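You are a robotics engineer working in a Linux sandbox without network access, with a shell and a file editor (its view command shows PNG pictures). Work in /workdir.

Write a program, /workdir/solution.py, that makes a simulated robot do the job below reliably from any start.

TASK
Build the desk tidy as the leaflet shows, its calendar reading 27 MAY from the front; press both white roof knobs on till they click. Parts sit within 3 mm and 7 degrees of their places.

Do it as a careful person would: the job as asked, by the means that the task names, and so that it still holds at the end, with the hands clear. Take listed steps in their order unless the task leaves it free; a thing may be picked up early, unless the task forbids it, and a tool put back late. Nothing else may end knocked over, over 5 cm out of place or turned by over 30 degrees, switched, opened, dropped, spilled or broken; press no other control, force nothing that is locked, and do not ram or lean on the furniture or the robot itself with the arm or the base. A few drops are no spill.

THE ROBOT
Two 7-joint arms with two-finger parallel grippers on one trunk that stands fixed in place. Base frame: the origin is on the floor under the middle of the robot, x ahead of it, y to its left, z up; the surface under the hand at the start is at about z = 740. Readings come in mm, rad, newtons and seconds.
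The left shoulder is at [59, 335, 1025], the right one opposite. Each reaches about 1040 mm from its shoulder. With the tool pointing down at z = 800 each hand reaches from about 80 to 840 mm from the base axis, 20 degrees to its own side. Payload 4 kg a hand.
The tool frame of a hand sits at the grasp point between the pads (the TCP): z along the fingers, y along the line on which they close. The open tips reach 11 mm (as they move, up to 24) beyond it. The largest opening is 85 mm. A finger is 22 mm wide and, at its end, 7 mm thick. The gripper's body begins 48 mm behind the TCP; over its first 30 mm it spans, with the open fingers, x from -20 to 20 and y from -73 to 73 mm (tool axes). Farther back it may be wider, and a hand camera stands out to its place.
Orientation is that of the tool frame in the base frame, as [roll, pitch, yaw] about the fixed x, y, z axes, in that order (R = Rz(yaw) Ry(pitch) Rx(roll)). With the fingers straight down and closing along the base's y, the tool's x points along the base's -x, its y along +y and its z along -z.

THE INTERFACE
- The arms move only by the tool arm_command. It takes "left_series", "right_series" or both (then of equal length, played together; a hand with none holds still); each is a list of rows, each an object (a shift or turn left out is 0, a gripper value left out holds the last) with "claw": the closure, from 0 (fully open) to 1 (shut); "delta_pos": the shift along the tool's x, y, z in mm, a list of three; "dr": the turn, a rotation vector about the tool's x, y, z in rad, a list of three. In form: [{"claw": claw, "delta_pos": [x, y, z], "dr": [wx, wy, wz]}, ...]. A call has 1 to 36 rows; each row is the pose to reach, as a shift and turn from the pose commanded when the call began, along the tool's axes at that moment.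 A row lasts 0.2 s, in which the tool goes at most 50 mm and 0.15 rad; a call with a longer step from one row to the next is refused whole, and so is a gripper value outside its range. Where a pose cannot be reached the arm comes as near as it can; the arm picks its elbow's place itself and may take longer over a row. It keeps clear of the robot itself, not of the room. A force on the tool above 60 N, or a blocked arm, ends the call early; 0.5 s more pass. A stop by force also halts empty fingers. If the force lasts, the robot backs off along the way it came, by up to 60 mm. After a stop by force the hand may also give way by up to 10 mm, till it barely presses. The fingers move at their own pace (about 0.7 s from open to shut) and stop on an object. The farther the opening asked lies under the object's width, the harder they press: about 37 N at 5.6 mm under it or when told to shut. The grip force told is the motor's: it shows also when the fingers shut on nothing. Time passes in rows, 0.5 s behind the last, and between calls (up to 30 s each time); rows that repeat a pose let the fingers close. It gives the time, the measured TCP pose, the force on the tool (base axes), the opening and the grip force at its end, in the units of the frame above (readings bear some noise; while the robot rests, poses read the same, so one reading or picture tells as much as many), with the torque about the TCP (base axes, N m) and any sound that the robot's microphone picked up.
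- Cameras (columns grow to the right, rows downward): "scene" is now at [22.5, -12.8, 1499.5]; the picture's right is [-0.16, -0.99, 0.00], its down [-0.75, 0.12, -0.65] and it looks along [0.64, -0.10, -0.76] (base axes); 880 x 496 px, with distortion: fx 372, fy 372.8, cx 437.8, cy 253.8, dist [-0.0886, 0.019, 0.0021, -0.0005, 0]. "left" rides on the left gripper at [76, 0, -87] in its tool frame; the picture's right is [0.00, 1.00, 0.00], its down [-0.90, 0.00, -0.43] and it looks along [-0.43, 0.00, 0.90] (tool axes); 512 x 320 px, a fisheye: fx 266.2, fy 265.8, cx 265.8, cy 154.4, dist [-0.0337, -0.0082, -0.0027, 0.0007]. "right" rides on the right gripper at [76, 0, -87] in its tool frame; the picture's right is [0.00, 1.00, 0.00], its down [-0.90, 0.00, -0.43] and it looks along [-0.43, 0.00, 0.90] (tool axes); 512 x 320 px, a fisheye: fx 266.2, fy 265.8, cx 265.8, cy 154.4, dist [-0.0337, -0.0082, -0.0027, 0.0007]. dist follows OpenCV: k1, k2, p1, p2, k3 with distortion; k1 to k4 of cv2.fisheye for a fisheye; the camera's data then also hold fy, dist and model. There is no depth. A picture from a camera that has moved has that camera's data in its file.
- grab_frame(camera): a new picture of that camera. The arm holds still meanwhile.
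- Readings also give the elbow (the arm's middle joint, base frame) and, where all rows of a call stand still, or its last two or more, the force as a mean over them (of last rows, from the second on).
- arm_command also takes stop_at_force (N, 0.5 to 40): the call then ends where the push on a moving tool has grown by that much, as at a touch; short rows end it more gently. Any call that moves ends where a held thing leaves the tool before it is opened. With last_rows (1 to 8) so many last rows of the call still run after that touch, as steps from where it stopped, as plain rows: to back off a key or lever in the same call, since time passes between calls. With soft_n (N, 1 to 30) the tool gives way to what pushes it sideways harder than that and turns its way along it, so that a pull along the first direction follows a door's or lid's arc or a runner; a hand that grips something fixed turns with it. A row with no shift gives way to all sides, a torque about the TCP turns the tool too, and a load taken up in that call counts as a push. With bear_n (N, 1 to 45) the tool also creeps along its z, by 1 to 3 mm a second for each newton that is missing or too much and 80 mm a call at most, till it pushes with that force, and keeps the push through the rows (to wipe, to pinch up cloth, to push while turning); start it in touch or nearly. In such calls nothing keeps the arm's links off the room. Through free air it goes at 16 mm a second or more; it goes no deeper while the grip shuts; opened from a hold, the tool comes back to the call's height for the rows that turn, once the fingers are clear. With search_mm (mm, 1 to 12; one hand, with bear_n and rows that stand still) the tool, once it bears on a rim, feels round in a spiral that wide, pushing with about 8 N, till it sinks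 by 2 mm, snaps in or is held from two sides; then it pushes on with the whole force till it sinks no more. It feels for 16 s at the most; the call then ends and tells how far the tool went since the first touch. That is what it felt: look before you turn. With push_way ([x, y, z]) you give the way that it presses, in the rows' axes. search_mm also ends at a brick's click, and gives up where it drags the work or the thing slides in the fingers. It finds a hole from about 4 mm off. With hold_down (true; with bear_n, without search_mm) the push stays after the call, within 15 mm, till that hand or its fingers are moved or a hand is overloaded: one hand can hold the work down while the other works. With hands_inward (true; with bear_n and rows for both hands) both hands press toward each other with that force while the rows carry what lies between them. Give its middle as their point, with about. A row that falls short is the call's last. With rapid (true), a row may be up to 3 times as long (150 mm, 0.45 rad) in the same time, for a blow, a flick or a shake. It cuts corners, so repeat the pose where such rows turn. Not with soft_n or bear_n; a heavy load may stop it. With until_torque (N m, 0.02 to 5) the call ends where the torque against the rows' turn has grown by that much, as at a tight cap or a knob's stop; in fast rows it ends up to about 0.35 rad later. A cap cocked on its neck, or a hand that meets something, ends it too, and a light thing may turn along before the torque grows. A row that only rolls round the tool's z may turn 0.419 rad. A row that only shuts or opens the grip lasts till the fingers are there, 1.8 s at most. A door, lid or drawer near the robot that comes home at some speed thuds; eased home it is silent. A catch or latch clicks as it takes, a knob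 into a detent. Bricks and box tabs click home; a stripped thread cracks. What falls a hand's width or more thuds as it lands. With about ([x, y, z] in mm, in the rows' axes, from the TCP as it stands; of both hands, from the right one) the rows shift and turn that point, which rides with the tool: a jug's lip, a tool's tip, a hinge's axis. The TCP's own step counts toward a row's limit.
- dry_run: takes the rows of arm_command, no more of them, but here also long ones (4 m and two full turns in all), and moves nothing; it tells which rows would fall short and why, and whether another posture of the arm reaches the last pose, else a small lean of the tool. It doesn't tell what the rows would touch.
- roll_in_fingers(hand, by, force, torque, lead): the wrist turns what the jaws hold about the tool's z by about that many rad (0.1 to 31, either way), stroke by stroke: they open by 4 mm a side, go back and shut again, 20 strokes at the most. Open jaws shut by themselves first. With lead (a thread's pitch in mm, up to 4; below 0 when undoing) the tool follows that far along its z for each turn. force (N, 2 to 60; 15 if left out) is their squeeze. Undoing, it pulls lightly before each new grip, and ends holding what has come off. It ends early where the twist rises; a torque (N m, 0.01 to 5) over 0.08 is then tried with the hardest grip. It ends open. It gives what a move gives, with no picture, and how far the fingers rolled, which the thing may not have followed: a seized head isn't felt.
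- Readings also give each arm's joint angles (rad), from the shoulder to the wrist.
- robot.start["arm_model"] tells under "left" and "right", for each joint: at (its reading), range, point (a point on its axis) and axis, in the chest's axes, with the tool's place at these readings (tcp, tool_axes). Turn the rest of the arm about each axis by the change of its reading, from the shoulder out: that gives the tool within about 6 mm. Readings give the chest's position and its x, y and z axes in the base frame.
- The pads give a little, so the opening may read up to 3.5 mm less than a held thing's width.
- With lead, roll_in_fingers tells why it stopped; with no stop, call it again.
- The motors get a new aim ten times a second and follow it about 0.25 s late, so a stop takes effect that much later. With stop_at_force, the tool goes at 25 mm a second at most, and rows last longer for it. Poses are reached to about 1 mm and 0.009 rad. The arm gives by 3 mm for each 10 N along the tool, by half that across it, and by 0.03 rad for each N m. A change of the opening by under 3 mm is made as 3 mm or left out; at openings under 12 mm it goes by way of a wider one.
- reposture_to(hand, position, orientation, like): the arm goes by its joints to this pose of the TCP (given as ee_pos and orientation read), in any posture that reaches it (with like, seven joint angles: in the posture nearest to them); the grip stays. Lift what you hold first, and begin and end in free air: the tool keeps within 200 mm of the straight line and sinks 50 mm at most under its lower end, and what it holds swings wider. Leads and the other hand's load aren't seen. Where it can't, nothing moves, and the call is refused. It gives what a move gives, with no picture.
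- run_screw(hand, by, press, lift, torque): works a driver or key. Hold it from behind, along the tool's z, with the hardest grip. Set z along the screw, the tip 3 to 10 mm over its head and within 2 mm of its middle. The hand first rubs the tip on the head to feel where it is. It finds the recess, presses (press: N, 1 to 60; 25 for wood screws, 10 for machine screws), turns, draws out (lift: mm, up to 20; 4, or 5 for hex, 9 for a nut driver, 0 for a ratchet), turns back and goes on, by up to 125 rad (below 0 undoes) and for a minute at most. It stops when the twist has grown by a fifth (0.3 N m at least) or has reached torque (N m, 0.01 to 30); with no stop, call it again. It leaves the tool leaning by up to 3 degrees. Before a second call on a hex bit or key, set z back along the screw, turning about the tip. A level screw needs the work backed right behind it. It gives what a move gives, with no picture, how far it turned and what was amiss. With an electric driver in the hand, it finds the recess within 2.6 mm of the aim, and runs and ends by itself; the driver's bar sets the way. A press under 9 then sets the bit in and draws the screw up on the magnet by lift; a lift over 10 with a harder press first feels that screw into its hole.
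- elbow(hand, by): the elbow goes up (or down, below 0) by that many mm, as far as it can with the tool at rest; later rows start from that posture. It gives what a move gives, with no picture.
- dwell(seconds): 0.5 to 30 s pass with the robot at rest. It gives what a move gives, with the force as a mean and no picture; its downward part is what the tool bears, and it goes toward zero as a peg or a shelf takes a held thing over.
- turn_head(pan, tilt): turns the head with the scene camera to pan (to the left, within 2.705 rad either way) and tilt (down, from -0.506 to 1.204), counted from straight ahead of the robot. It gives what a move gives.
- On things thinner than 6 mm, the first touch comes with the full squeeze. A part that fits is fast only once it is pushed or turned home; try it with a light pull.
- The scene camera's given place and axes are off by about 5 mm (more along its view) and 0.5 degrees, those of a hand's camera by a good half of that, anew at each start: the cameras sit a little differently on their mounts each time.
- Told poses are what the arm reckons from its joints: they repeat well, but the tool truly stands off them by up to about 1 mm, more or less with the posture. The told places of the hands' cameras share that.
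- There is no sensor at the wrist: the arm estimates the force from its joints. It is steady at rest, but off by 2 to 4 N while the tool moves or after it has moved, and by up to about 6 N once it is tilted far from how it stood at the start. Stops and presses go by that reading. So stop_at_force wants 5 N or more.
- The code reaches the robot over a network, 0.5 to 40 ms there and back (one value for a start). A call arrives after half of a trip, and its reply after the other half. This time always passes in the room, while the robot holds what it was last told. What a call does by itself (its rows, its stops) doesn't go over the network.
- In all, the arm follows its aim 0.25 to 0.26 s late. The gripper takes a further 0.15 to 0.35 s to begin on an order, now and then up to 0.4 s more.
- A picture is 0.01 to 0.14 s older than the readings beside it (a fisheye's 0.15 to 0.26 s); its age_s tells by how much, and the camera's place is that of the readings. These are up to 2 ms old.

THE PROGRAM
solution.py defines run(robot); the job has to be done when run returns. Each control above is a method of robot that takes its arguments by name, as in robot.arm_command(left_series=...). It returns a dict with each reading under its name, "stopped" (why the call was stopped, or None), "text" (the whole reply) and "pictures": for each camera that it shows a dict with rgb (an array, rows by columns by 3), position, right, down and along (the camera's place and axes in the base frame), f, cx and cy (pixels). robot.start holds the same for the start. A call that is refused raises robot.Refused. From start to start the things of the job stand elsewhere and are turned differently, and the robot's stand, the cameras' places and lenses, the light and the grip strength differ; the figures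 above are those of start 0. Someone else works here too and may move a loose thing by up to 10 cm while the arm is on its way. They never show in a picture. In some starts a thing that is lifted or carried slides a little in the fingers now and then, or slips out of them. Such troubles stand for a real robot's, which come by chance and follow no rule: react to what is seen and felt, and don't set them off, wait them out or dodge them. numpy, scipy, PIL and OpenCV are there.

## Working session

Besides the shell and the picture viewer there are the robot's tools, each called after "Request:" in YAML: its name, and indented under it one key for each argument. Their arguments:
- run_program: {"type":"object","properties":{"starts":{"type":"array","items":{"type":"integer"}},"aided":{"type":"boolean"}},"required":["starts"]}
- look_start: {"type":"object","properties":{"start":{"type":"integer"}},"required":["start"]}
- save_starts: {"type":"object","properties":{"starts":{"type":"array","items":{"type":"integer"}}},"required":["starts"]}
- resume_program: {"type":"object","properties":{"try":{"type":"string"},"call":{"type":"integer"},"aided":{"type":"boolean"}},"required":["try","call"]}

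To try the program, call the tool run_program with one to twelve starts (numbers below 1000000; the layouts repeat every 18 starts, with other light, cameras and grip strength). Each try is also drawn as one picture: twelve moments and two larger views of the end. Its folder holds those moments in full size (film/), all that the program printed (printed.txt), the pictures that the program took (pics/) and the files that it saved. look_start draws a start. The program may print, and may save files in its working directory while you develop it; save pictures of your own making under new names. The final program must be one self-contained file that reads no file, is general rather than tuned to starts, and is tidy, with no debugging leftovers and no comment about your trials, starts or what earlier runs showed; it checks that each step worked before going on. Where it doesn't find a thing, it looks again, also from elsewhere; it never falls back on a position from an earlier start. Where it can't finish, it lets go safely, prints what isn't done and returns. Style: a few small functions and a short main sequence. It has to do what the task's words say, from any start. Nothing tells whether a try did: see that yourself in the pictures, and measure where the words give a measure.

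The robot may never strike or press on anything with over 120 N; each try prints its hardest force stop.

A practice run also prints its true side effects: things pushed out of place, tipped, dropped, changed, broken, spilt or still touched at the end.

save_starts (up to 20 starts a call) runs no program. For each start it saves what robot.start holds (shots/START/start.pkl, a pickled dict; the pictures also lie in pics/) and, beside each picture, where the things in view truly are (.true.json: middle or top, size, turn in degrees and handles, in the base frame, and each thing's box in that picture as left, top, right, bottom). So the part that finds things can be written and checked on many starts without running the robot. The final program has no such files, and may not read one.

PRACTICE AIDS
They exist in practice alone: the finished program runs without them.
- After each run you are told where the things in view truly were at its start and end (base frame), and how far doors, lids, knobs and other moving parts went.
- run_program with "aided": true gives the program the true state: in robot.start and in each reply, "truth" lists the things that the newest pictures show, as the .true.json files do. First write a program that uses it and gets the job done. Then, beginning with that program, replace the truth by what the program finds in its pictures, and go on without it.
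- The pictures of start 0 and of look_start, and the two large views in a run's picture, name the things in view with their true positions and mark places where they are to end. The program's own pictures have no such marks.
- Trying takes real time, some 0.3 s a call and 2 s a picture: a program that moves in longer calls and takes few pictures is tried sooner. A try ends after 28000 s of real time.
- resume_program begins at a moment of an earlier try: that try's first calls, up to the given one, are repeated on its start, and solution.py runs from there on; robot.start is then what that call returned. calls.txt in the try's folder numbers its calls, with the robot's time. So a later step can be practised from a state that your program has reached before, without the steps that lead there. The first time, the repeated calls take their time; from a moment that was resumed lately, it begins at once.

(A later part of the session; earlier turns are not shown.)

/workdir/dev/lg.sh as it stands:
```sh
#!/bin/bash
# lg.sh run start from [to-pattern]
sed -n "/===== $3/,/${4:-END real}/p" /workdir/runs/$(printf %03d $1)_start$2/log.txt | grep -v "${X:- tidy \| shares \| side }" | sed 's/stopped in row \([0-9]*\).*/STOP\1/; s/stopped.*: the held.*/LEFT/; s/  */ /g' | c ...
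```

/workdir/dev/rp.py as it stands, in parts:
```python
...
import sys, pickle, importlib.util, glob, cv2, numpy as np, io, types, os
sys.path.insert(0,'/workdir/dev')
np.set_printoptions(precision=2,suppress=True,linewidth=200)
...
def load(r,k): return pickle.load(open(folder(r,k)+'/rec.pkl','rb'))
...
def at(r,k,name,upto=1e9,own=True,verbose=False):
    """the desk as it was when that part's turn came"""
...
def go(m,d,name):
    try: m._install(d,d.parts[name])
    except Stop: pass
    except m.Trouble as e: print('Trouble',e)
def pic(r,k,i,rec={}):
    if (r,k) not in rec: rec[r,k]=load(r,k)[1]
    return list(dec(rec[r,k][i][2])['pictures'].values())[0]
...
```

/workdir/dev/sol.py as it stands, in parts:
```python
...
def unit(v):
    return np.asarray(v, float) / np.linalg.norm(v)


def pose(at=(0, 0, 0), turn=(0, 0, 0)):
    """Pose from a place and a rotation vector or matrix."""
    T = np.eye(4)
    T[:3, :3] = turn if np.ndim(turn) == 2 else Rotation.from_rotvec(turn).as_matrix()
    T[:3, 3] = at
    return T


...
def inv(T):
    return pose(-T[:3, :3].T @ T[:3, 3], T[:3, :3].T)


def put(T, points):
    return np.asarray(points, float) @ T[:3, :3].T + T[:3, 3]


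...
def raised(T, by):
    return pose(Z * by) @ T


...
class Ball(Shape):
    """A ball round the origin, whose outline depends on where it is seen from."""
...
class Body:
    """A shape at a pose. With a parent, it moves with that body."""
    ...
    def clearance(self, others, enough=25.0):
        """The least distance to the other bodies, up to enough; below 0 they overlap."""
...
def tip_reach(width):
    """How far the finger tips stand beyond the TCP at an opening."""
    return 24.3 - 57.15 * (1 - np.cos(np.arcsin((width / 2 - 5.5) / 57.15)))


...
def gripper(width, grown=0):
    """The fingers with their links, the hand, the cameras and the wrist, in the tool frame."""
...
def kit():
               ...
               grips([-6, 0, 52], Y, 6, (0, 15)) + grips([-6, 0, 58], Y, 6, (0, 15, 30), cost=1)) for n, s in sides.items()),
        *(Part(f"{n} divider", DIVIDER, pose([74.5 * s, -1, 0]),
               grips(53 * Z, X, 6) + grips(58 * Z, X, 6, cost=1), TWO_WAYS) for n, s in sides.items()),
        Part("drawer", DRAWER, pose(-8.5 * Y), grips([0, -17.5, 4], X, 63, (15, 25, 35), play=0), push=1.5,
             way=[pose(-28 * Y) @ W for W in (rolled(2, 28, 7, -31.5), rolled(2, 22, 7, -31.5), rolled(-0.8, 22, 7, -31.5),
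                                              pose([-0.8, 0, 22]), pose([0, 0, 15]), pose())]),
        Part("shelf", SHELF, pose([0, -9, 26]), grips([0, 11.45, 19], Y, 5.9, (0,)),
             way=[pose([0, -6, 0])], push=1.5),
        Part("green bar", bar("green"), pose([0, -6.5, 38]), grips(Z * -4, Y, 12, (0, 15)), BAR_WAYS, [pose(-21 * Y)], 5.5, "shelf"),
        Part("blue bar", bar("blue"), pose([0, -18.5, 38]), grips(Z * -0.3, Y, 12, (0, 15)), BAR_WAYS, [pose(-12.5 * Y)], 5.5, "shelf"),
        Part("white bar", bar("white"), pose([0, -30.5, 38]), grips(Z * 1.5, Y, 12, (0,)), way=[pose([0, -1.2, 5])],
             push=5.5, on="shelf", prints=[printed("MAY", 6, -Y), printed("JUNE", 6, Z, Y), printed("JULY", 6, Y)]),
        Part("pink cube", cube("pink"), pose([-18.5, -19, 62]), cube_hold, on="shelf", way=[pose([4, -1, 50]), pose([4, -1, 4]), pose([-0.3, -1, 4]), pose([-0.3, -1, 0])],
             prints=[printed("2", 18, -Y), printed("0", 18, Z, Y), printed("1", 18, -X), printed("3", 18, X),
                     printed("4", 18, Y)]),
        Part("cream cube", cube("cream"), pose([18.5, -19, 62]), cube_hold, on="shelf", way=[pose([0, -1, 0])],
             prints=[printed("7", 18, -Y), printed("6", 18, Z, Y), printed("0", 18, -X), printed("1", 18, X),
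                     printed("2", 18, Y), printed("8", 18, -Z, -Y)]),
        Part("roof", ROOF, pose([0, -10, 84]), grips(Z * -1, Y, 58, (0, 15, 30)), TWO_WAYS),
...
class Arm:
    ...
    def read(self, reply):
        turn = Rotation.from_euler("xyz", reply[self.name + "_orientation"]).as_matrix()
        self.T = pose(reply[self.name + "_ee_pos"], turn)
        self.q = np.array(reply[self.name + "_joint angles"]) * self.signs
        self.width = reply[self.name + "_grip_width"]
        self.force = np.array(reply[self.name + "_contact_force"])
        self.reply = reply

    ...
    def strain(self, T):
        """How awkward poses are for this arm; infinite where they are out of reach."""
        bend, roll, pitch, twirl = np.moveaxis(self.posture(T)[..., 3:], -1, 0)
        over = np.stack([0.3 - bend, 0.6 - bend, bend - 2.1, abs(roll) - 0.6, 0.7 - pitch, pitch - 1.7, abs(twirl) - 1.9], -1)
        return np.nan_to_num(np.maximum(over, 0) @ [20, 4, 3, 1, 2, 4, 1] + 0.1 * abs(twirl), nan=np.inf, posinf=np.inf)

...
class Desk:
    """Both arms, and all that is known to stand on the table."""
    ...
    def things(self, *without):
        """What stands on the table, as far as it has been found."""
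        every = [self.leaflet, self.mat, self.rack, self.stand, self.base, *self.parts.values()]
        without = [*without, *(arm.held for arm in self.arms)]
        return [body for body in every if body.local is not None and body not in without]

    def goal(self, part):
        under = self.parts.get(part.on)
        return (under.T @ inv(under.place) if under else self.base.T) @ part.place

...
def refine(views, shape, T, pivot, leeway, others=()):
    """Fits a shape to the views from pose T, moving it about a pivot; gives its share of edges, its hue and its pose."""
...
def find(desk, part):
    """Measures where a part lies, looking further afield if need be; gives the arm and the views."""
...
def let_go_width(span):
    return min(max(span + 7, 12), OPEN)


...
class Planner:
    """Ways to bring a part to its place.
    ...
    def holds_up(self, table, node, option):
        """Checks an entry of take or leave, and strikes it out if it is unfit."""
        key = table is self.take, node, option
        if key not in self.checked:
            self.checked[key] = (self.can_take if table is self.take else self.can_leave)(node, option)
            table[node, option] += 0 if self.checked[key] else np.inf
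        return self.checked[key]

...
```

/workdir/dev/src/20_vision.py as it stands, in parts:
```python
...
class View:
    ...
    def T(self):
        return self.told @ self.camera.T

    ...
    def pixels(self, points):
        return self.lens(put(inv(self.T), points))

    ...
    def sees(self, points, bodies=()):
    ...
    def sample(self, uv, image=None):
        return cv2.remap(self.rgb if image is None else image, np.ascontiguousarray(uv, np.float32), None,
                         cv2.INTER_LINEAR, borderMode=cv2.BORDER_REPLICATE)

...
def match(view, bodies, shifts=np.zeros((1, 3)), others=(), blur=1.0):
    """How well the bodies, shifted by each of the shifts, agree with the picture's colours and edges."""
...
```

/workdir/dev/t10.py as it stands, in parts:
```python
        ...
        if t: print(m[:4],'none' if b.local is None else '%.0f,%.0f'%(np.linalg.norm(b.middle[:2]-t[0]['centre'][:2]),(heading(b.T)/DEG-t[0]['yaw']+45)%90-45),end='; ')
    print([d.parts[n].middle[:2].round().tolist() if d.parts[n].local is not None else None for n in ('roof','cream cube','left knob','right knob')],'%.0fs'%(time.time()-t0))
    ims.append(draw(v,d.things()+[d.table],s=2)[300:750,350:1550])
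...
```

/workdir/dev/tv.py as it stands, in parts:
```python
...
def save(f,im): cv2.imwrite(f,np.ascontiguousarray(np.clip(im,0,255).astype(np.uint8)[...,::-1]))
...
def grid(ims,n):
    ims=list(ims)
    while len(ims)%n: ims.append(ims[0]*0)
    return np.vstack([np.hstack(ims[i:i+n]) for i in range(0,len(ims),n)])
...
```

View /tmp/a.png

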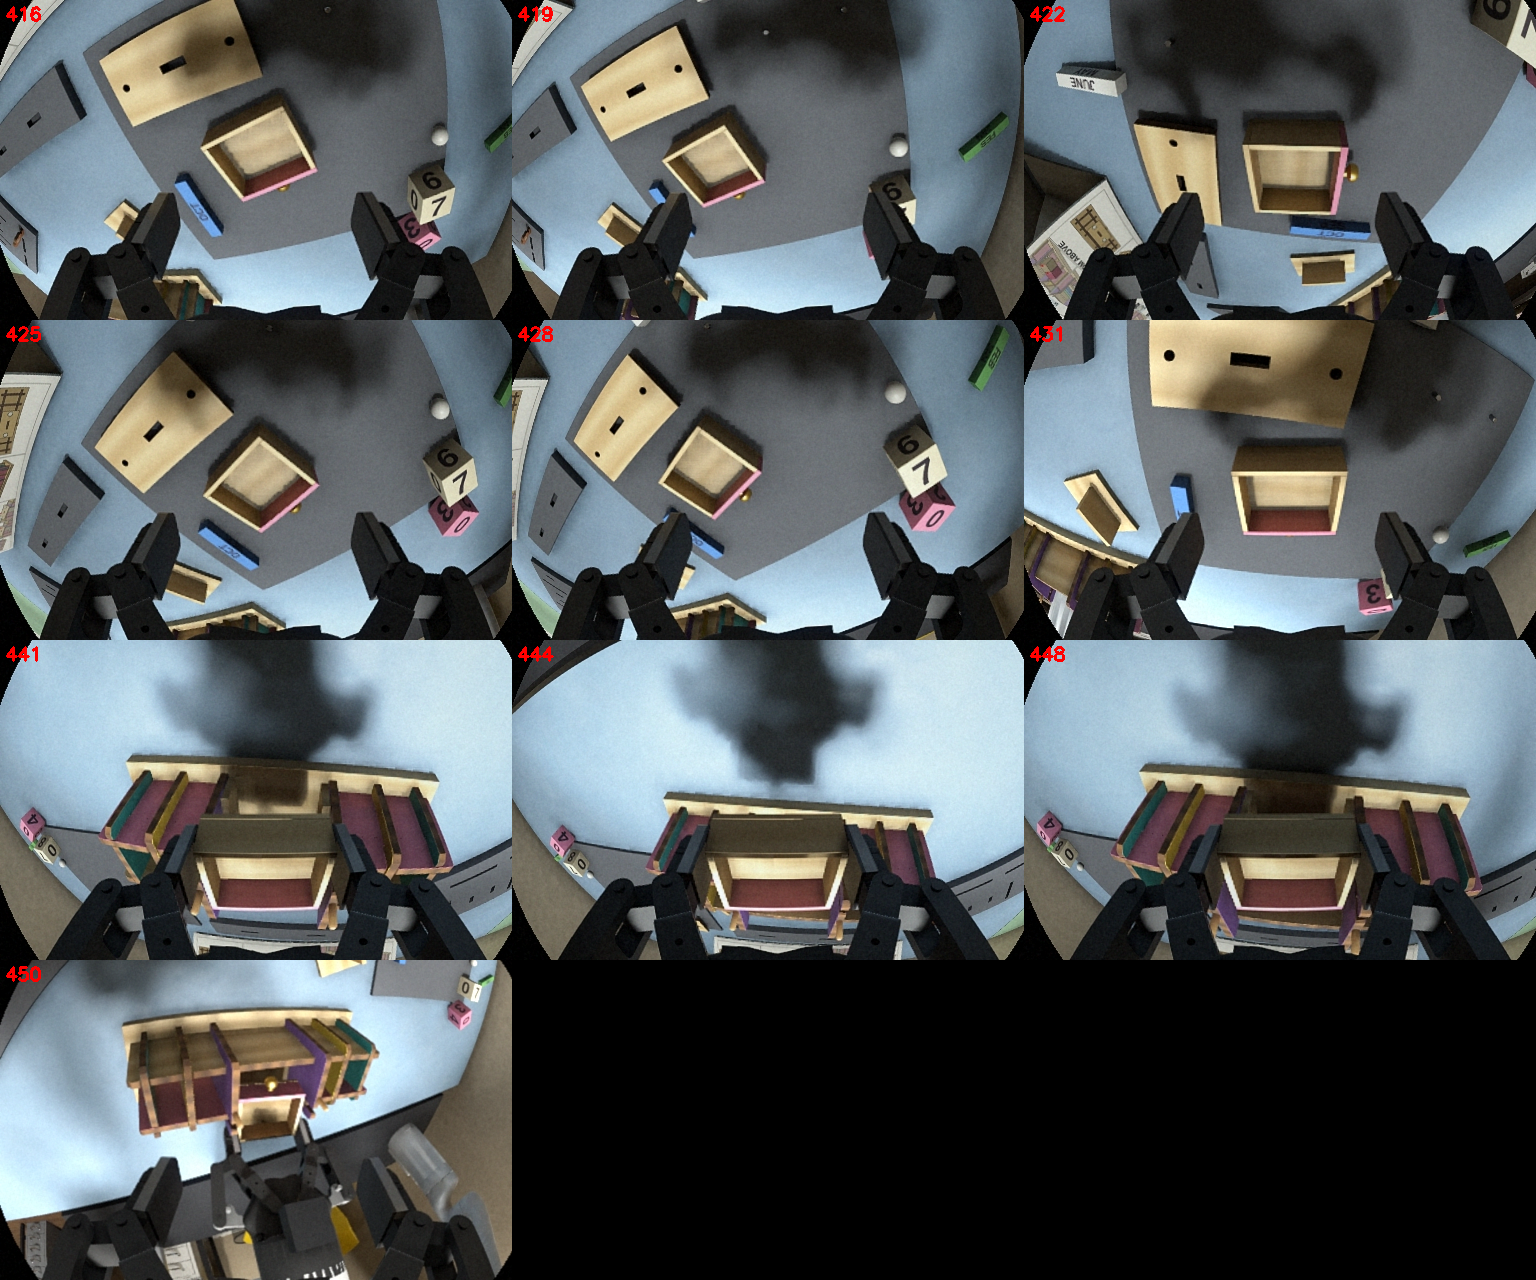

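```bash
cd /workdir/dev; python3 - <<'E'
from rp import *
rec=load(14,9)[1]
print(rec[447][2]['text'][-700:]); print({k:v for k,v in rec[447][2].items() if k not in ('text','truth') and not k.startswith('left')})
print(rec[446][2]['right_joint angles'])
import re,collections
c=collections.Counter()
for k in (0,1,2,3,5,7,9,12):
    for n,kw,rep in load(14,k)[1]:
        if isinstance(rep,str): c['REF '+re.sub(r'[-\d.]+','#',rep)[:150]]+=1; continue
        for l in rep['text'].split('\n'):
            if not re.match(r'(time_s|left_|right_|chest|head)',l): c[re.sub(r'[-\d.]+','#',l)[:170]]+=1
for l,n in c.most_common(30): print(n,l)
E
cat > /tmp/g1.py <<'E'
import sys; sys.path.insert(0,'/workdir/dev')
from rp import *
for k,name in ((5,'blue bar'),(7,'green bar'),(1,'white bar')):
    m,R,d=at(14,k,name); p=d.parts[name]; m.find(d,p); P=m.Planner(d,p)
    print(k,name,p.T[:3,3],p.T[2,:3],'take',np.isfinite(P.take[P.is_start]).sum(),'leave',np.isfinite(P.leave[P.is_goal]).sum())
    for node in np.flatnonzero(P.is_goal)[:1]:
      for o in np.flatnonzero(np.isfinite(P.leave[node]))[:3]:
        arm,g=P.options[o]; goal=d.goal(p); T=P.poses[node]@g.T; way=[goal@W@m.inv(goal)@T for W in p.way]
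        h=m.Body(m.gripper(round(m.let_go_width(g.width))),way[-1])
        print('  ',arm.name,arm.strain(np.array([*way,m.raised(way[-1],120)])),[(getattr(b,'name','x'),round(h.clearance([b],3),1)) for b in d.things(p) if h.clearance([b],3)<3])
    ok=[P.holds_up(P.take,n,o) for n in np.flatnonzero(P.is_start) for o in np.flatnonzero(np.isfinite(P.take[n]))]; print('  takes ok',sum(ok),len(ok))
E
python3 /tmp/g1.py
```

```text
 1.368, 0.494]
left_elbow: [-65.1, 271.4, 1422.0]
right_ee_pos: [458.2, 11.4, 778.1]
right_orientation: [-3.138, 0.006, -1.583]
right_contact_force: [-1.0, -0.8, -0.5]
right_wrist_torque: [0.11, -0.18, 0.14]
right_grip_width: 0.0
right_grasp_force: 24.3
right_joint angles: [0.112, 1.604, -1.777, 1.539, 1.614, 1.772, 3.056]
right_elbow: [479.9, -296.0, 1016.9]
right hand out of reach, approached as far as the arm can: row 3 (row 3: joint 7 at its end (1 is at the shoulder); short by 5.0 mm and 0.0 rad)
right joints allow a turn about the tool's z of: [6.109, 0.0]
chest position: [0.0, -0.1, 1024.8]
chest axes: [[1.0, 0.0, 0.0], [0.0, 1.0, 0.0], [0.0, 0.0, 1.0]]
head pan, tilt: [-0.051, 0.902]
{'stopped': None, 'time_s': 712.3, 'right_ee_pos': [458.2, 11.4, 778.1], 'right_orientation': [-3.138, 0.006, -1.583], 'right_contact_force': [-1.0, -0.8, -0.5], 'right_wrist_torque': [0.11, -0.18, 0.14], 'right_grip_width': 0.0, 'right_grasp_force': 24.3, 'right_joint angles': [0.112, 1.604, -1.777, 1.539, 1.614, 1.772, 3.056], 'right_elbow': [479.9, -296.0, 1016.9], 'right hand out of reach, approached as far as the arm can': 'row 3 (row 3: joint 7 at its end (1 is at the shoulder); short by 5.0 mm and 0.0 rad)', "right joints allow a turn about the tool's z of": [6.109, 0.0], 'chest position': [0.0, -0.1, 1024.8], 'chest axes': [[1.0, 0.0, 0.0], [0.0, 1.0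, 0.0], [0.0, 0.0, 1.0]], 'head pan, tilt': [-0.051, 0.902], 'pictures': {}}
[0.11, 1.576, -1.738, 1.543, 1.587, 1.735, 3.056]
1293 taken
1005 left joints allow a turn about the tool's z of: [#, #]
802 right joints allow a turn about the tool's z of: [#, #]
42 REF it found no way there; nothing moved
16 stopped in row # (right hand): the force on the tool changed by as much as was asked; the commanded pose now lies on the row's line, as far along as the tool got
14 left hand out of reach, approached as far as the arm can: row # (row #: the arm would meet the other arm; short by # mm and # rad)
4 right hand out of reach, approached as far as the arm can: row # (row #: the arm would meet the robot's body; short by # mm and # rad)
3 heard: thud
2 stopped in row # (left hand): the held thing left the tool; the commanded pose is now the measured one
2 stopped in row # (left hand): the force on the tool changed by as much as was asked; the commanded pose now lies on the row's line, as far along as the tool got
2 right hand out of reach, approached as far as the arm can: row # (row #: joint # at its end (# is at the shoulder); short by # mm and # rad)
2 stopped (right hand): the held thing left the tool; the commanded pose is now the measured one
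1 stopped (left hand): the held thing left the tool; the commanded pose is now the measured one
5 blue bar [ 872.45 -294.02  745.1 ] [-0.   -0.04  1.  ] take 3 leave 192
   left [0.37 0.26] [('green bar', np.float64(1.3))]
   left [0.32 0.12] [('green bar', np.float64(1.3))]
   left [0.59 0.59] [('green bar', np.float64(1.5))]
  takes ok 0 3
7 green bar [ 497.26 -472.37  740.21] [ 0.02 -0.01  1.  ] take 0 leave 192
   left [0.7  0.17] [('left tall wall', np.float64(2.0)), ('shelf', np.float64(2.1))]
   left [0.72 0.14] [('left tall wall', np.float64(2.0)), ('shelf', np.float64(2.1))]
   left [0.69 0.47] [('shelf', np.float64(2.1))]
  takes ok 0 0
1 white bar [ 859.34 -222.45  746.63] [ 0.   -0.08  1.  ] take 59 leave 4
   left [0.83 0.83] [('green bar', np.float64(2.4)), ('blue bar', np.float64(-0.6))]
   left [0.07 0.07] [('green bar', np.float64(2.4)), ('blue bar', np.float64(-0.6))]
   right [0.08 0.08] [('green bar', np.float64(2.4)), ('blue bar', np.float64(-0.6))]
  takes ok 7 59
```

```bash
cd /workdir/dev; cat > stats.py <<'E'
import sys,re,glob
r=int(sys.argv[1]); what=sys.argv[2].split(',')
for f in sorted(glob.glob(f'/workdir/runs/{r:03d}_start*/log.txt')):
    part=''; out=[]
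    for l in open(f):
        w=l.replace('[',' ').replace(']',' ').split()
        if len(w)<2: continue
        if w[1]=='=====': part=' '.join(w[2:])
        if w[1]=='held' and 'held' in what:
            t=list(map(float,w[-6:]))
            if max(map(abs,t[:2]))>2.5 or abs(t[5])>2.5: out.append(f'{w[0]} {part} held {t[0]:.1f},{t[1]:.1f},{t[5]:.1f}')
        if w[1]=='SITS' and 'sits' in what:
            t=list(map(float,w[-7:]))
            if t[0]<.55 or max(map(abs,t[1:4]))>1.2 or max(map(abs,t[4:]))>2: out.append(f'{w[0]} {part} SITS '+','.join('%.1f'%x for x in t))
        if w[1]=='lower' and 'lower' in what and float(w[3])>1.6: out.append(f'{w[0]} {part} lower {w[2]} {w[3]}')
        if w[1]=='push' and 'push' in what and max(abs(float(x)) for x in w[2:5])>1.2: out.append(f'{w[0]} {part} push '+','.join(w[2:5]))
        if w[1] in('MISHAP','BAD','SOUND','missed','CRASH','SHORT') and 'bad' in what: out.append(f'{w[0]} {part} '+' '.join(w[1:9]))
    print(f.split('/')[-2][4:],'; '.join(out))
E
python3 stats.py 14 held; echo; python3 stats.py 14 sits,push; echo;  python3 stats.py 14 lower | cut -c1-600; python3 - <<'E'
from rp import *
for k in (0,1,2,3,5,7,9,12):
    rec=load(14,k)[1]
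    print(k,[(i,[x for x in rep if 'out of reach' in x][0][0],[v for x,v in rep.items() if 'out of reach' in x][0].split(':')[1][:34]) for i,(n,kw,rep) in enumerate(rec) if not isinstance(rep,str) and any('out of reach' in x for x in rep)][:7], 'refused',[i for i,c in enumerate(rec) if isinstance(c[2],str)][:30])
E
```

```text
start0 
start1 
start12 
start2 
start3 402@651 right divider held 1.2,3.9,1.2; 1089@1771 left knob held -8.6,-10.6,-0.0; 1192@1909 left knob held 1.7,2.5,0.0
start5 165@303 right tall wall held 0.5,6.1,0.5; 280@458 left front panel held 0.5,2.9,0.2; 403@631 right divider held -0.4,3.7,-0.7; 456@709 drawer held 0.1,0.7,-3.6; 542@848 green bar held 2.1,3.0,2.0
start7 114@228 left tall wall held -1.3,5.7,0.5; 157@283 right tall wall held -1.1,11.7,-0.4; 318@510 right front panel held 0.3,4.5,-1.8
start9 182@312 left end wall held -1.4,6.3,-0.5; 311@496 right front panel held 0.8,4.9,0.2; 817@1309 cream cube held 1.0,2.5,0.6; 1135@1816 roof held -0.5,1.7,-4.2

start0 
start1 673@1020 blue bar SITS 0.9,-1.2,-0.2,1.3,0.5,0.3,-0.5
start12 
start2 
start3 560@904 green bar push 0.42,-2.2,-0.49
start5 374@594 left divider SITS 0.7,1.2,1.3,0.0,-1.0,-1.2,0.3; 588@925 green bar push 0.43,-2.82,-0.26
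start7 467@720 drawer SITS 0.4,-0.9,-0.1,1.4,-2.6,-1.2,-0.3
start9 448@712 drawer push 1.8,31.49,0.15; 455@718 drawer SITS 0.3,-0.6,1.8,-0.2,0.8,0.3,0.8

start0 
start1 115@223 left tall wall lower (0,0) 35.27; 560@861 shelf lower (0,0) 57.92
start12 
start2 
start3 1096@1779 left knob lower (0,0) 15.00; 1102@1785 left knob lower (0,0) 15.70; 1108@1791 left knob lower (0.80,0.00) 17.20; 1114@1797 left knob lower (0.00,0.80) 17.29; 1120@1802 left knob lower (-0.80,0.00) 17.41; 1126@1808 left knob lower (-0.00,-0.80) 17.59; 1132@1814 left knob lower (1.40,0.00) 18.36; 1138@1820 left knob lower (0.70,1.21) 17.92; 1144@1826 left knob lower (-0.70,1.21) 17.68; 1150@1832 left knob lower (-1.40,0.00) 17.32; 1156@1837 left knob lower (-0.70,-1.21) 17.73; 1162@1843 left knob lower (0.70,-1.21) 18.68
start5 161@301 right tall wall lower (0,0) 7.15; 452@707 drawer lower (0,0) 4.71
start7 500@768 shelf lower (0,0) 58.60
start9 
0 [] refused [50, 51]
1 [(275, 'r', " the arm would meet the robot's bo"), (297, 'r', " the arm would meet the robot's bo"), (299, 'r', " the arm would meet the robot's bo"), (304, 'r', " the arm would meet the robot's bo")] refused [268, 270, 272, 274, 292, 294, 295, 296, 298, 300, 301, 303]
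2 [] refused []
3 [] refused []
5 [] refused []
7 [] refused []
9 [(447, 'r', ' joint 7 at its end (1 is at the s'), (452, 'r', ' joint 7 at its end (1 is at the s'), (874, 'l', ' the arm would meet the other arm;'), (878, 'l', ' the arm would meet the other arm;'), (907, 'l', ' the arm would meet the other arm;'), (911, 'l', ' the arm would meet the other arm;'), (931, 'l', ' the arm would meet the other arm;')] refused [867, 869, 871, 873, 900, 902, 904, 906, 924, 926, 928, 930, 948, 950, 952, 954, 972, 974, 976, 978, 996, 998, 1000, 1002, 1020, 1022, 1024, 1026]
12 [] refused []
```

```bash
cd /workdir/dev; X=" tidy \| shares \| side \|REFUSED\| prints " ./lg.sh 14 9 "cream cube" | head -62; python3 rp.py 14 9 866 880 roof | cut -c1-150; python3 rp.py 14 1 266 278 | cut -c1-330
```

```text
725@1162 ===== cream cube
732@1172 settle cream cube 0.94 0.87 1
732@1172 plan cream cube right slack 0.00 w 36.00 final False tilts [35. 55.]
735@1176 settle cream cube 0.92 0.77 1
738@1180 grip 36.00 35.90
745@1195 held [0.84 0.82] 0.09 [ 0.43 -1.3 0.36 0.08 0.15 1.46]
757@1217 settle cream cube 0.72 0.71 1
757@1217 plan cream cube left slack 0.00 w 36.00 final False tilts [44. 45.]
762@1223 settle cream cube 0.60 0.60 1
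765@1228 grip 36.00 35.90
769@1234 SOUND ['thud']
769@1234 STOPPED reposture_to LEFT
769@1234 MISHAP it slipped out of the fingers
776@1241 settle cream cube 0.05 0.00 1
779@1244 guess cream cube 0.10 [454.42 83.76 758. ]
786@1251 settle cream cube 0.72 0.54 1
794@1265 settle cream cube 0.74 0.48 1
794@1265 plan cream cube right slack 0.00 w 36 final True tilts [16. 15.]
800@1281 settle cream cube 0.49 0.52 1
803@1286 grip 36 35.90
817@1309 held [0.67 0.74 0.67 0.76] 0.80 [0.98 2.52 0.05 0.03 0.05 0.61]
819@1317 lower (0,0) -0.21 [-0.4 1. 4.4] None
827@1324 SITS cream cube 0.91 [ 0.55 -0.08 0.26 0.17 0.12 -0.26]
827@1324 ===== roof
834@1333 settle roof 0.70 0.94 1
834@1333 plan roof right slack 0.00 w 58 final True tilts [0. 0.]
837@1336 settle roof 0.70 0.95 1
840@1341 grip 58 58.10
850@1354 SOUND ['thud']
850@1354 STOPPED reposture_to LEFT
850@1354 MISHAP it slipped out of the fingers
857@1361 settle roof 0.29 0.05 1
860@1365 guess roof 0.07 [ 266.13 -179.53 740. ]
866@1372 settle roof 0.80 0.76 1
866@1372 handover 4.66 [420. 232. 907.] [-0. -0.71 -0.71] [ 0. 0.5 -0.87]
866@1372 plan roof right slack 0.00 w 58 final True tilts [30. 30.]
866@1372 plan roof left slack 0.00 w 58.00 final False tilts [44. 44.]
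877@1385 settle roof 0.78 0.79 1
880@1390 grip 58.00 0.00
880@1390 missed None 56.58
882@1393 MISHAP the fingers missed it
889@1404 settle roof 0.76 0.58 1
889@1404 handover 1.80 [ 324. -296. 907.] [-0.5 0.5 -0.71] [ 0.35 -0.35 -0.87]
889@1404 plan roof left slack 0.00 w 58 final True tilts [30. 30.]
889@1404 plan roof right slack 0.00 w 58.00 final False tilts [45. 45.]
892@1410 settle roof 0.38 0.51 1
892@1410 MISHAP it is no longer where it was
898@1416 settle roof 0.78 0.76 1
898@1416 handover 4.68 [420. 232. 907.] [-0. -0.71 -0.71] [ 0. 0.5 -0.87]
898@1416 plan roof right slack 0.00 w 58 final True tilts [30. 30.]
898@1416 plan roof left slack 0.00 w 58.00 final False tilts [45. 45.]
910@1431 settle roof 0.80 0.79 1
913@1437 grip 58.00 0.00
913@1437 missed None 49.19
915@1439 MISHAP the fingers missed it
922@1450 settle roof 0.79 0.71 1
922@1450 handover 4.69 [420. 232. 907.] [-0. -0.71 -0.71] [ 0. 0.5 -0.87]
922@1450 plan roof right slack 0.00 w 58 final True tilts [30. 30.]
922@1450 plan roof left slack 0.00 w 58.00 final False tilts [45. 45.]
934@1465 settle roof 0.49 0.73 1
937@1471 grip 58.00 0.00
937@1471 missed None 53.78
866 reposture_to right  [ 209.8 -409.8 1050.7] [-179.9    0.     0.2] w85.3 F[-0.2 -0.9 -0.1]  1376.0
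867 reposture_to REFUSED it found no way there; nothing moved {'hand': 'left', 'position': [209.42068364266532, -205.24554872498535, 790.0907191158747
868 reposture_to left  [430.1 214.7 989.4] [-172.4   22.8  -77.1] w84.8 F[0.3 0.6 0.5]  1379.6
869 reposture_to REFUSED it found no way there; nothing moved {'hand': 'left', 'position': [209.42068364266532, -205.24554872498535, 790.0907191158747
870 reposture_to left  [399.2 -16.2 903.2] [-174.2   34.  -118.9] w84.8 F[0.8 0.6 0.5]  1381.7
871 reposture_to REFUSED it found no way there; nothing moved {'hand': 'left', 'position': [209.42068364266532, -205.24554872498535, 790.0907191158747
872 reposture_to left  [ 323.1 -123.8  850.2] [-176.7   39.6 -141.2] w84.8 F[-2.8  1.4  0. ]  1383.2
873 reposture_to REFUSED it found no way there; nothing moved {'hand': 'left', 'position': [209.42068364266532, -205.24554872498535, 790.0907191158747
874 arm_command left 6 [ 292.  -146.   832.6] [-177.8   41.1 -147.8] w84.8 F[-1.1  1.5 -0.6]  1384.2
875 dwell     1385.2
876 grab_frame left    
877 arm_command left 2 [ 291.7 -146.   833. ] [-176.8   41.1 -147.1] w74.0 F[ 1.1  0.6 -0.9]  1386.3
878 arm_command left 6 [ 291.2 -146.1  819.5] [-176.8   41.1 -147.1] w74.0 F[-2.2  1.8 -0.4]  1388.7
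879 arm_command left 1 [ 291.2 -146.1  819.7] [-176.8   41.1 -147.1] w0.0 F[-2.2  1.8 -0.5]  1390.5
266 arm_command left 6 [366.2  90.2 933.7] [-180.     0.   -84.1] w5.9 F[ 0.7  0.3 -1.4]  425.8
267 reposture_to right  [ 210.  -409.6 1070.3] [-179.9   -0.3   -0.1] w85.2 F[1.1 0.  0.8]  430.0
268 reposture_to REFUSED it found no way there; nothing moved {'hand': 'right', 'position': [179.3431456812367, 12.132367680225343, 1070.0], 'orientation': [3.1402819624492944, 0.6372716767187421, 3.141202376976918], 'like': [1.7584710451398493, 0.13964003807490244, -0.0, 1.8323933962437389, 0.6415642271364834, 1.356480828526881
269 reposture_to right  [ 306.6 -268.2 1067.8] [172.4  16.9  87.1] w85.2 F[-0.6 -0.2  1.1]  433.5
270 reposture_to REFUSED it found no way there; nothing moved {'hand': 'right', 'position': [179.3431456812367, 12.132367680225343, 1070.0], 'orientation': [3.1402819624492944, 0.6372716767187421, 3.141202376976918], 'like': [1.7584710451398493, 0.13964003807490244, -0.0, 1.8323933962437389, 0.6415642271364834, 1.356480828526881
271 reposture_to right  [ 291.7 -128.3 1068.6] [174.2  26.8 132.3] w85.2 F[ 2.  -0.2 -0.3]  435.6
272 reposture_to REFUSED it found no way there; nothing moved {'hand': 'right', 'position': [179.3431456812367, 12.132367680225343, 1070.0], 'orientation': [3.1402819624492944, 0.6372716767187421, 3.141202376976918], 'like': [1.7584710451398493, 0.13964003807490244, -0.0, 1.8323933962437389, 0.6415642271364834, 1.356480828526881
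273 reposture_to right  [ 250.3  -51.7 1068.1] [176.6  31.6 155.7] w85.2 F[ 2.4 -1.2 -1. ]  437.8
274 reposture_to REFUSED it found no way there; nothing moved {'hand': 'right', 'position': [179.3431456812367, 12.132367680225343, 1070.0], 'orientation': [3.1402819624492944, 0.6372716767187421, 3.141202376976918], 'like': [1.7584710451398493, 0.13964003807490244, -0.0, 1.8323933962437389, 0.6415642271364834, 1.356480828526881
275 arm_command right 5 [ 202.9   -9.6 1069.4] [178.7  34.8 171.8] w85.2 F[ 1.5 -0.9 -0.5]  439.2
276 reposture_to right  [ 208.8   97.5 1012.2] [-179.9   36.2  179.9] w85.2 F[1.8 0.2 0.9]  440.5
277 dwell     441.6
```

```bash
cd /workdir/dev; cat > /tmp/k2.py <<'E'
import sys; sys.path.insert(0,'/workdir/dev')
from rp import *
from tv import draw,grid,save
m,R,d=at(14,3,'left knob'); V=[]
lk=m.Desk.look
def look(s,a):
    v=lk(s,a); v.i=R.i-1; v.raw=pic(14,3,v.i)['rgb']; V.append((v,a.name,d.arms[1].T.copy())); return v
m.Desk.look=look; R.upto=1110; go(m,d,'left knob')
p=d.parts['left knob']; T0=p.origin
vs=[v for v,_,_ in V[:3]]
for r in (7.5,8,8.25,8.5,8.75,9):
    s=m.Ball(r,6.5,'white'); sh,h,T=m.refine(vs,s,T0,m.pose(T0[:3,3]),[5,5,5,0,0,0]); print(r,np.round(sh,2),T[:3,3])
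ims=[]
def crop(v,P,s=9,g=1):
    c=v.pixels(np.array(P)); im=cv2.resize(cv2.getRectSubPix(v.raw,(44,44),tuple(map(float,c))),None,fx=s,fy=s,interpolation=cv2.INTER_CUBIC); im=255*(im/255.)**g; cv2.putText(im,str(v.i),(5,20),0,.6,(255,0,0),2); return im
for v,n,T in V[:3]: ims.append(crop(v,T0[:3,3]))
for v,n,T in V[3:]: ims.append(crop(v,m.put(T,[0,0,19]),g=.55))
o=d.parts['right knob'].T[:3,3]
for v,n,T in V:
    if v.sees(o[None])[0]: ims.append(crop(v,o))
save('/tmp/a.png',grid(ims[:16],4))
E
python3 /tmp/k2.py
```

```text
/workdir/runs/014_start3/solution.py:660: RuntimeWarning: divide by zero encountered in divide
  prior = 1 / np.concatenate([np.broadcast_to(s, 6) for s in free.values()]) ** 2
/workdir/runs/014_start3/solution.py:682: RuntimeWarning: invalid value encountered in multiply
  step = np.linalg.solve(A.T * w @ A + np.diag(prior), A.T @ (w * y) - prior * drift)
numpy/linalg/_linalg.py:2431: RuntimeWarning: invalid value encountered in det
  r = _umath_linalg.det(a, signature=signature)
Traceback (most recent call last):
  File "/tmp/k2.py", line 12, in <module>
    s=m.Ball(r,6.5,'white'); sh,h,T=m.refine(vs,s,T0,m.pose(T0[:3,3]),[5,5,5,0,0,0]); print(r,np.round(sh,2),T[:3,3])
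                                    ~~~~~~~~^^^^^^^^^^^^^^^^^^^^^^^^^^^^^^^^^^^^^^^^
  File "/workdir/runs/014_start3/solution.py", line 1164, in refine
    fit(views, [model], {pivot: leeway}, others, (6, 5, 4, 3, 2, 2, 1.5, 1.5))
    ~~~^^^^^^^^^^^^^^^^^^^^^^^^^^^^^^^^^^^^^^^^^^^^^^^^^^^^^^^^^^^^^^^^^^^^^^^
  File "/workdir/runs/014_start3/solution.py", line 678, in fit
    drift = np.concatenate([twist(inv(first[thing]) @ thing.local) for thing in free])
                            ~~~~~^^^^^^^^^^^^^^^^^^^^^^^^^^^^^^^^^
  File "/workdir/runs/014_start3/solution.py", line 71, in twist
    return np.r_[T[:3, 3], Rotation.from_matrix(T[:3, :3]).as_rotvec()]
                           ~~~~~~~~~~~~~~~~~~~~^^^^^^^^^^^
  File "scipy/spatial/transform/_rotation.pyx", line 1159, in scipy.spatial.transform._rotation.Rotation.from_matrix
numpy.linalg.LinAlgError: SVD did not converge
```

View /tmp/a.png

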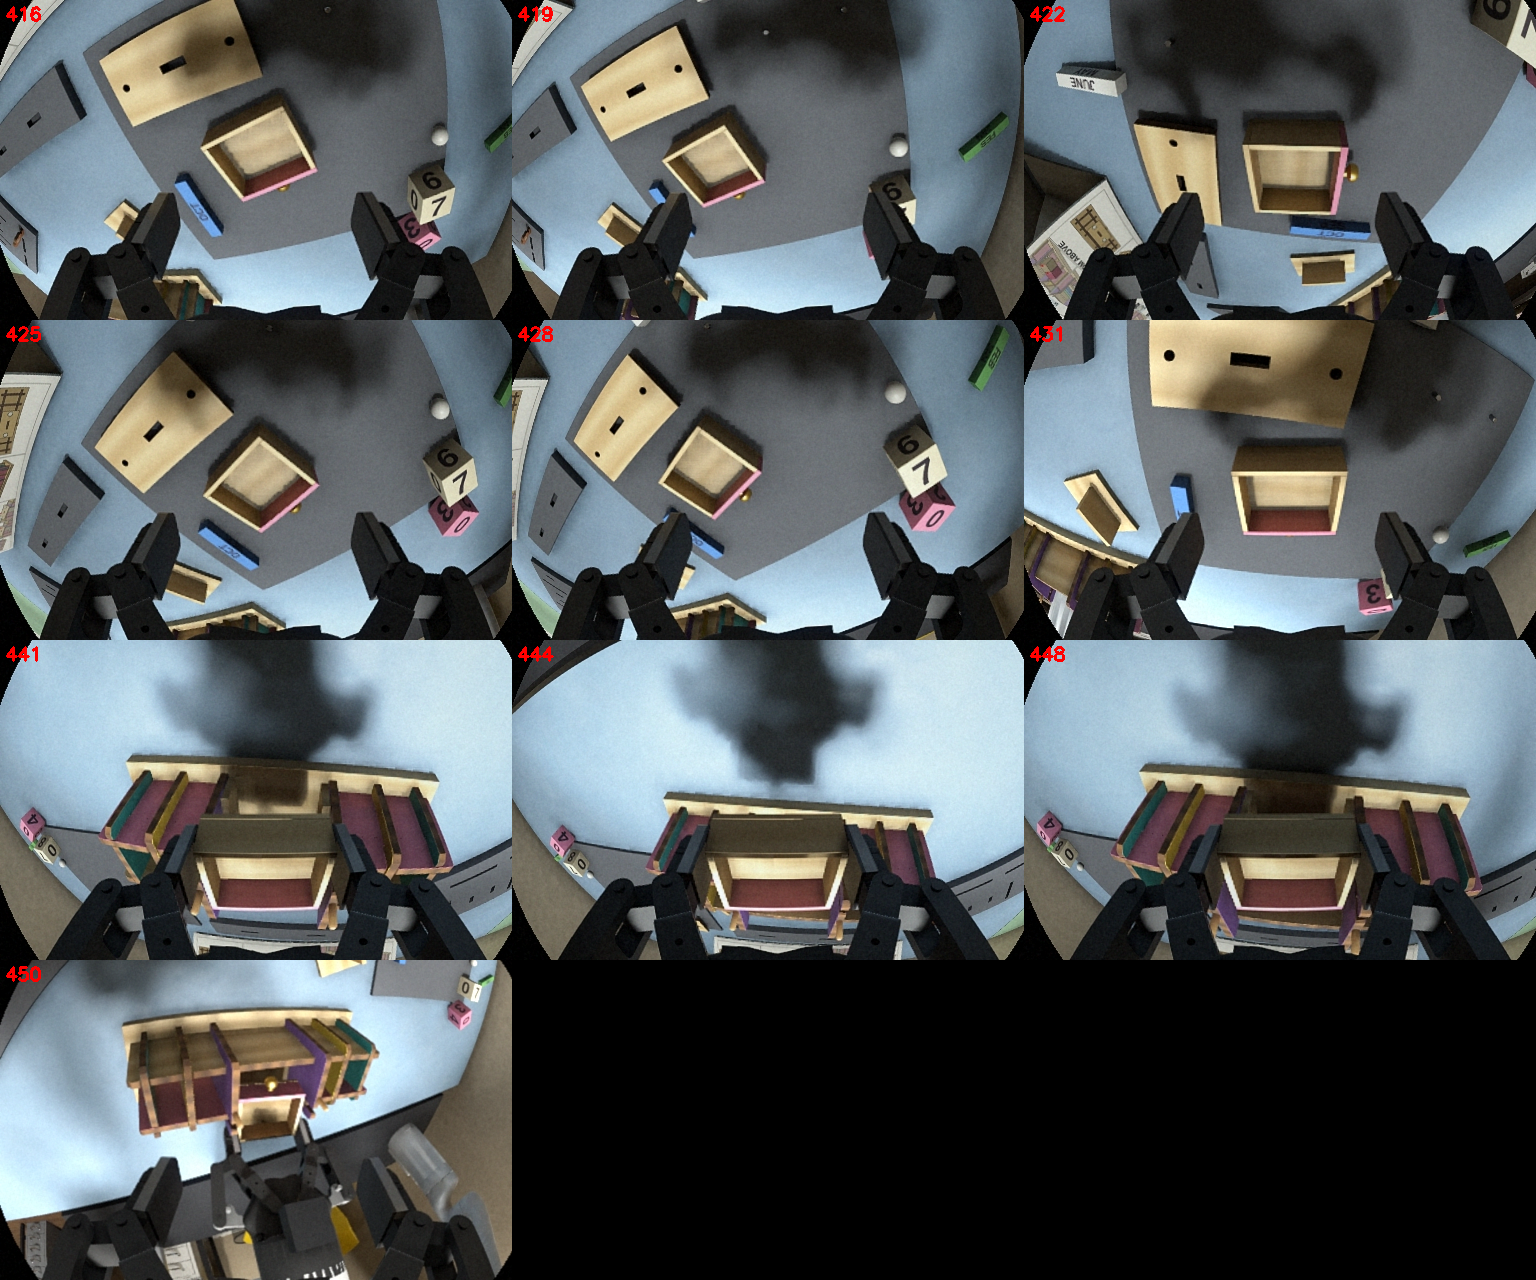

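```bash
cd /workdir/dev; rm -f /tmp/a.png; sed -i 's/\[5,5,5,0,0,0\]/[5,5,5,1e-4,1e-4,1e-4]/' /tmp/k2.py; python3 /tmp/k2.py 2>&1 | tail -8
```

```text
7.5 [0.55 1.   0.55] [ 438.08 -146.02  750.63]
8 [0.7  0.65 0.52] [ 438.01 -147.17  747.93]
8.25 [0.8  0.55 0.78] [ 437.78 -147.16  747.43]
8.5 [0.72 0.52 0.75] [ 437.83 -147.05  747.12]
8.75 [0.57 0.7  0.6 ] [ 437.91 -147.14  746.3 ]
9 [0.55 0.6  0.45] [ 438.05 -147.27  745.68]
```

View /tmp/a.png

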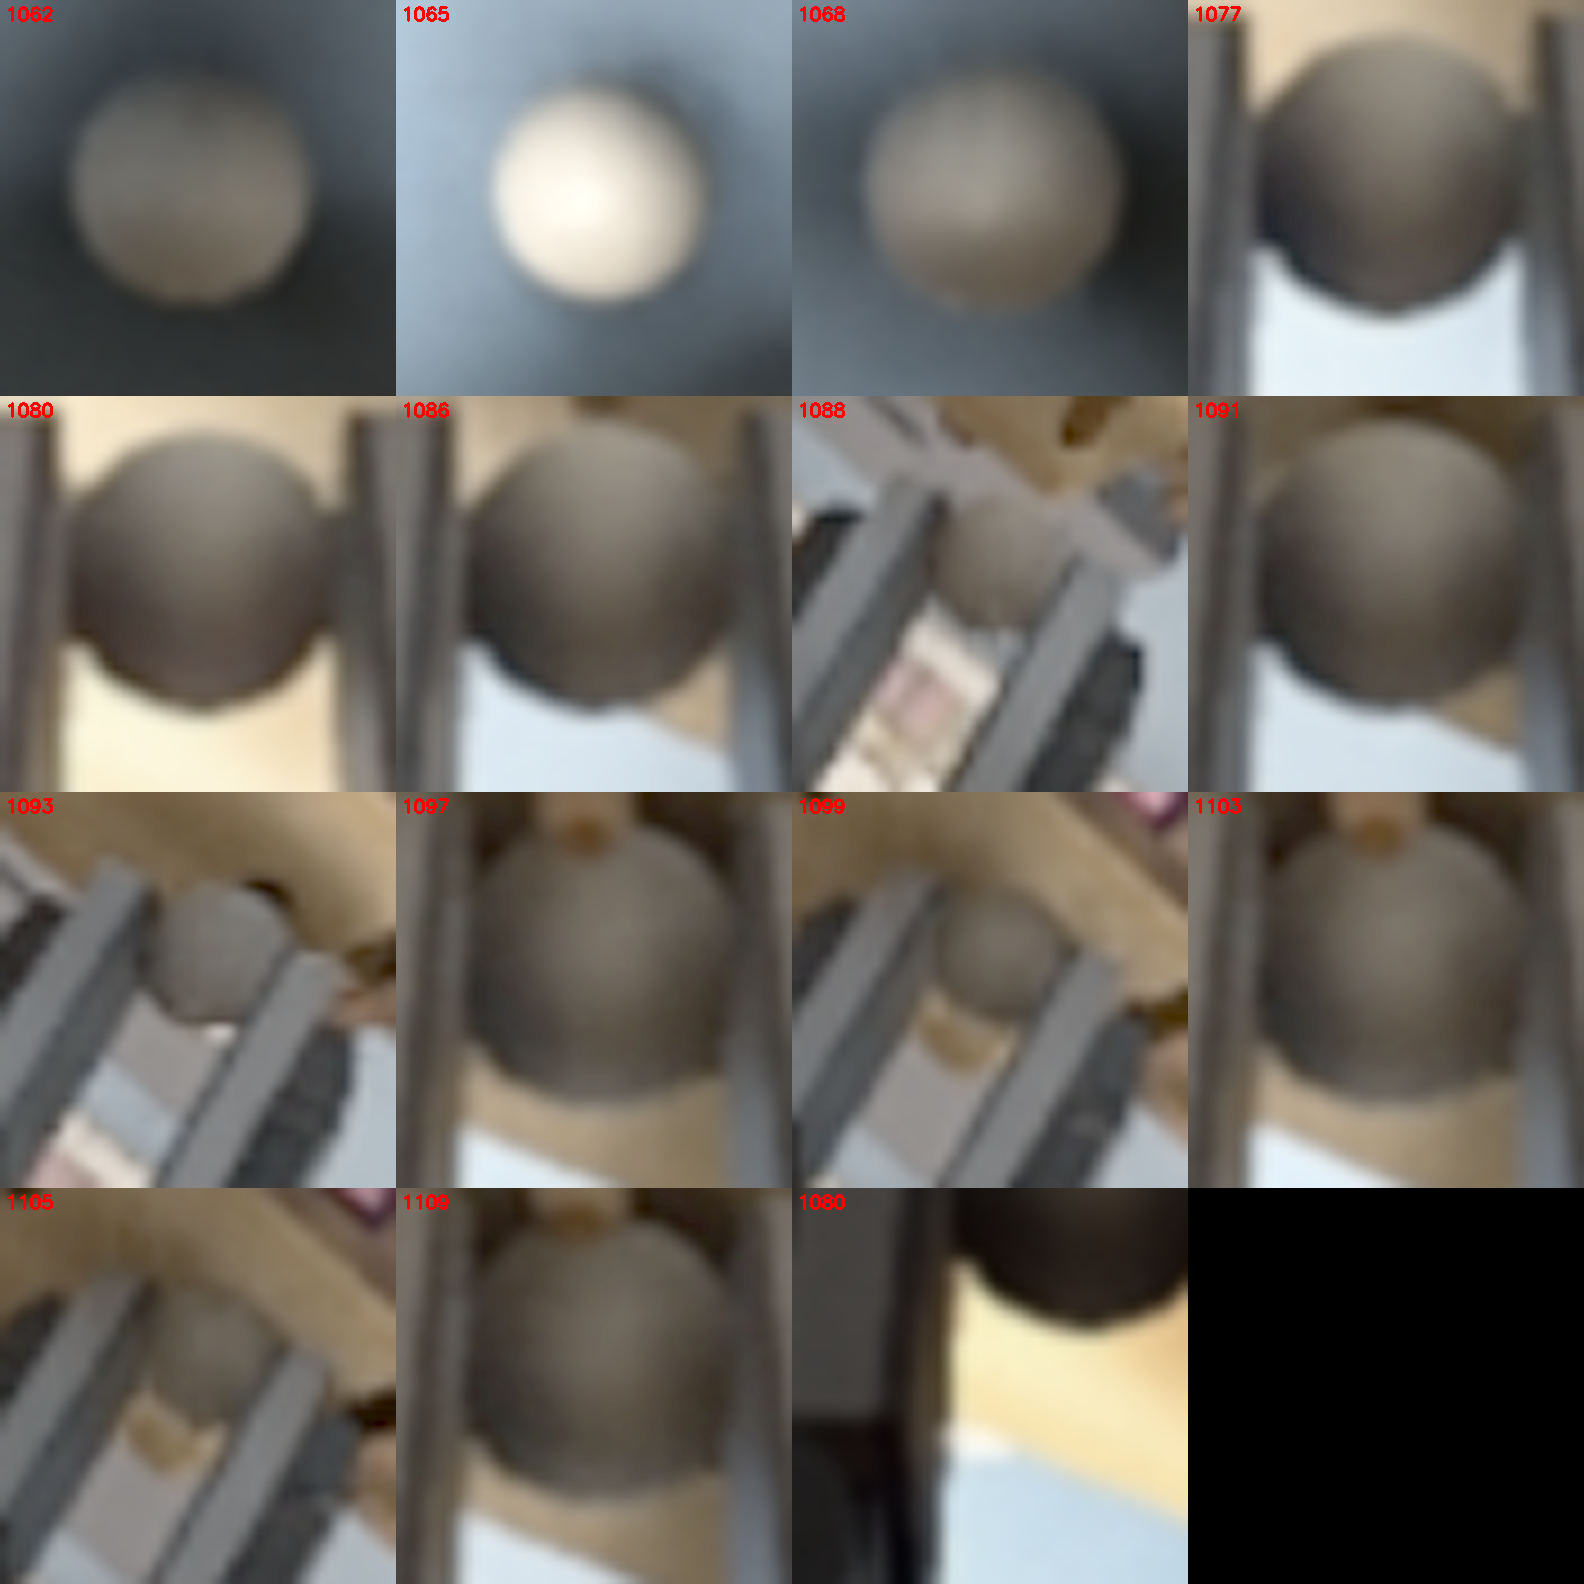

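```bash
cd /workdir/dev; cat > /tmp/k3.py <<'E'
exec(open('/tmp/k2.py').read().split('vs=[v for')[0])
def outline(v,C,r0=8.3):
    e=m.unit(v.eye-C); up=m.unit(m.Z-e*e[2]); side=np.cross(up,e); out=[]
    for a in np.radians(np.arange(0,360,20)):
        dvec=np.cos(a)*up+np.sin(a)*side; t=np.arange(6,11,.1); tg=np.cross(dvec,e)
        prof=sum(v.sample(v.pixels(C+t[:,None]*dvec+s*tg)[None],v.raw.astype(np.float32))[0] for s in(-.6,0,.6))
        prof=cv2.GaussianBlur(prof,(1,0),0,sigmaY=2.5); g=np.linalg.norm(np.gradient(np.log(prof+10),axis=0),axis=1)
        out.append(t[g.argmax()])
    return np.array(out),np.degrees(np.arccos(e[2]))
np.set_printoptions(precision=1)
C=np.array([437.8,-147.15,747.3])
for v,n,T in V[:3]: print(v.i,*outline(v,C))
T=V[3][2]; print('grip pose',R.rec[1071][2]['right_ee_pos'],'tip',m.tip_reach(16.7))
g=R.rec[1071][2]; G=m.pose(g['right_ee_pos'],m.Rotation.from_euler('xyz',g['right_orientation']).as_matrix()); c=m.put(m.inv(G),C); print(c); c[1]=0
for v,n,T in V[3:8]: print(v.i,n,*outline(v,m.put(T,c)))
E
python3 /tmp/k3.py 2>&1 | tail -12
```

```text
1062 [8.5 8.5 8.5 8.7 8.9 8.8 8.7 8.6 7.7 7.3 7.4 6.7 8.2 8.2 8.7 8.8 9.  8.7] 32.6492635560872
1065 [8.3 8.2 8.3 8.3 8.4 8.  7.8 7.3 7.  7.  7.1 7.2 7.5 7.9 8.3 8.6 8.5 8.3] 32.33283476866367
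1068 [8.1 7.5 8.8 8.6 8.6 8.7 8.7 7.1 7.2 7.2 7.1 8.4 8.5 8.9 8.8 8.7 8.4 8.4] 29.62965266590706
grip pose [438.3, -146.1, 770.2] tip 24.228892771321345
[-1.1  0.  22.9]
1077 right [ 8.2  7.8  7.7  7.7  7.6  7.6  7.8  7.7  8.   8.1  8.2  8.3 10.2 10.5  8.2  7.9  8.   8. ] 34.98559107704607
1080 right [ 8.2  7.8  7.8  7.7  7.7 10.4  9.7  7.7  7.9  8.   8.1  8.2 10.1 10.5  8.1  7.9  8.   8. ] 34.98559107704603
1086 right [ 8.1  7.8  7.7  7.7  7.6  7.5  7.8  7.8  7.9  9.2  8.8  8.7  8.6 10.5  8.5  8.2  8.2  8.2] 35.09926729899493
1088 left [ 8.3  8.6  8.9  8.  10.3 10.5  7.9  8.   9.7  9.3  7.1  8.   8.4  7.6  7.8  8.1  7.3  7.4] 61.0307207255882
1091 right [ 8.   7.8  7.7  7.7  7.6  7.6  8.   8.8  8.6  9.1  9.   9.1  8.6 10.5  8.4  8.6  8.3  8.4] 35.09926729899493
```

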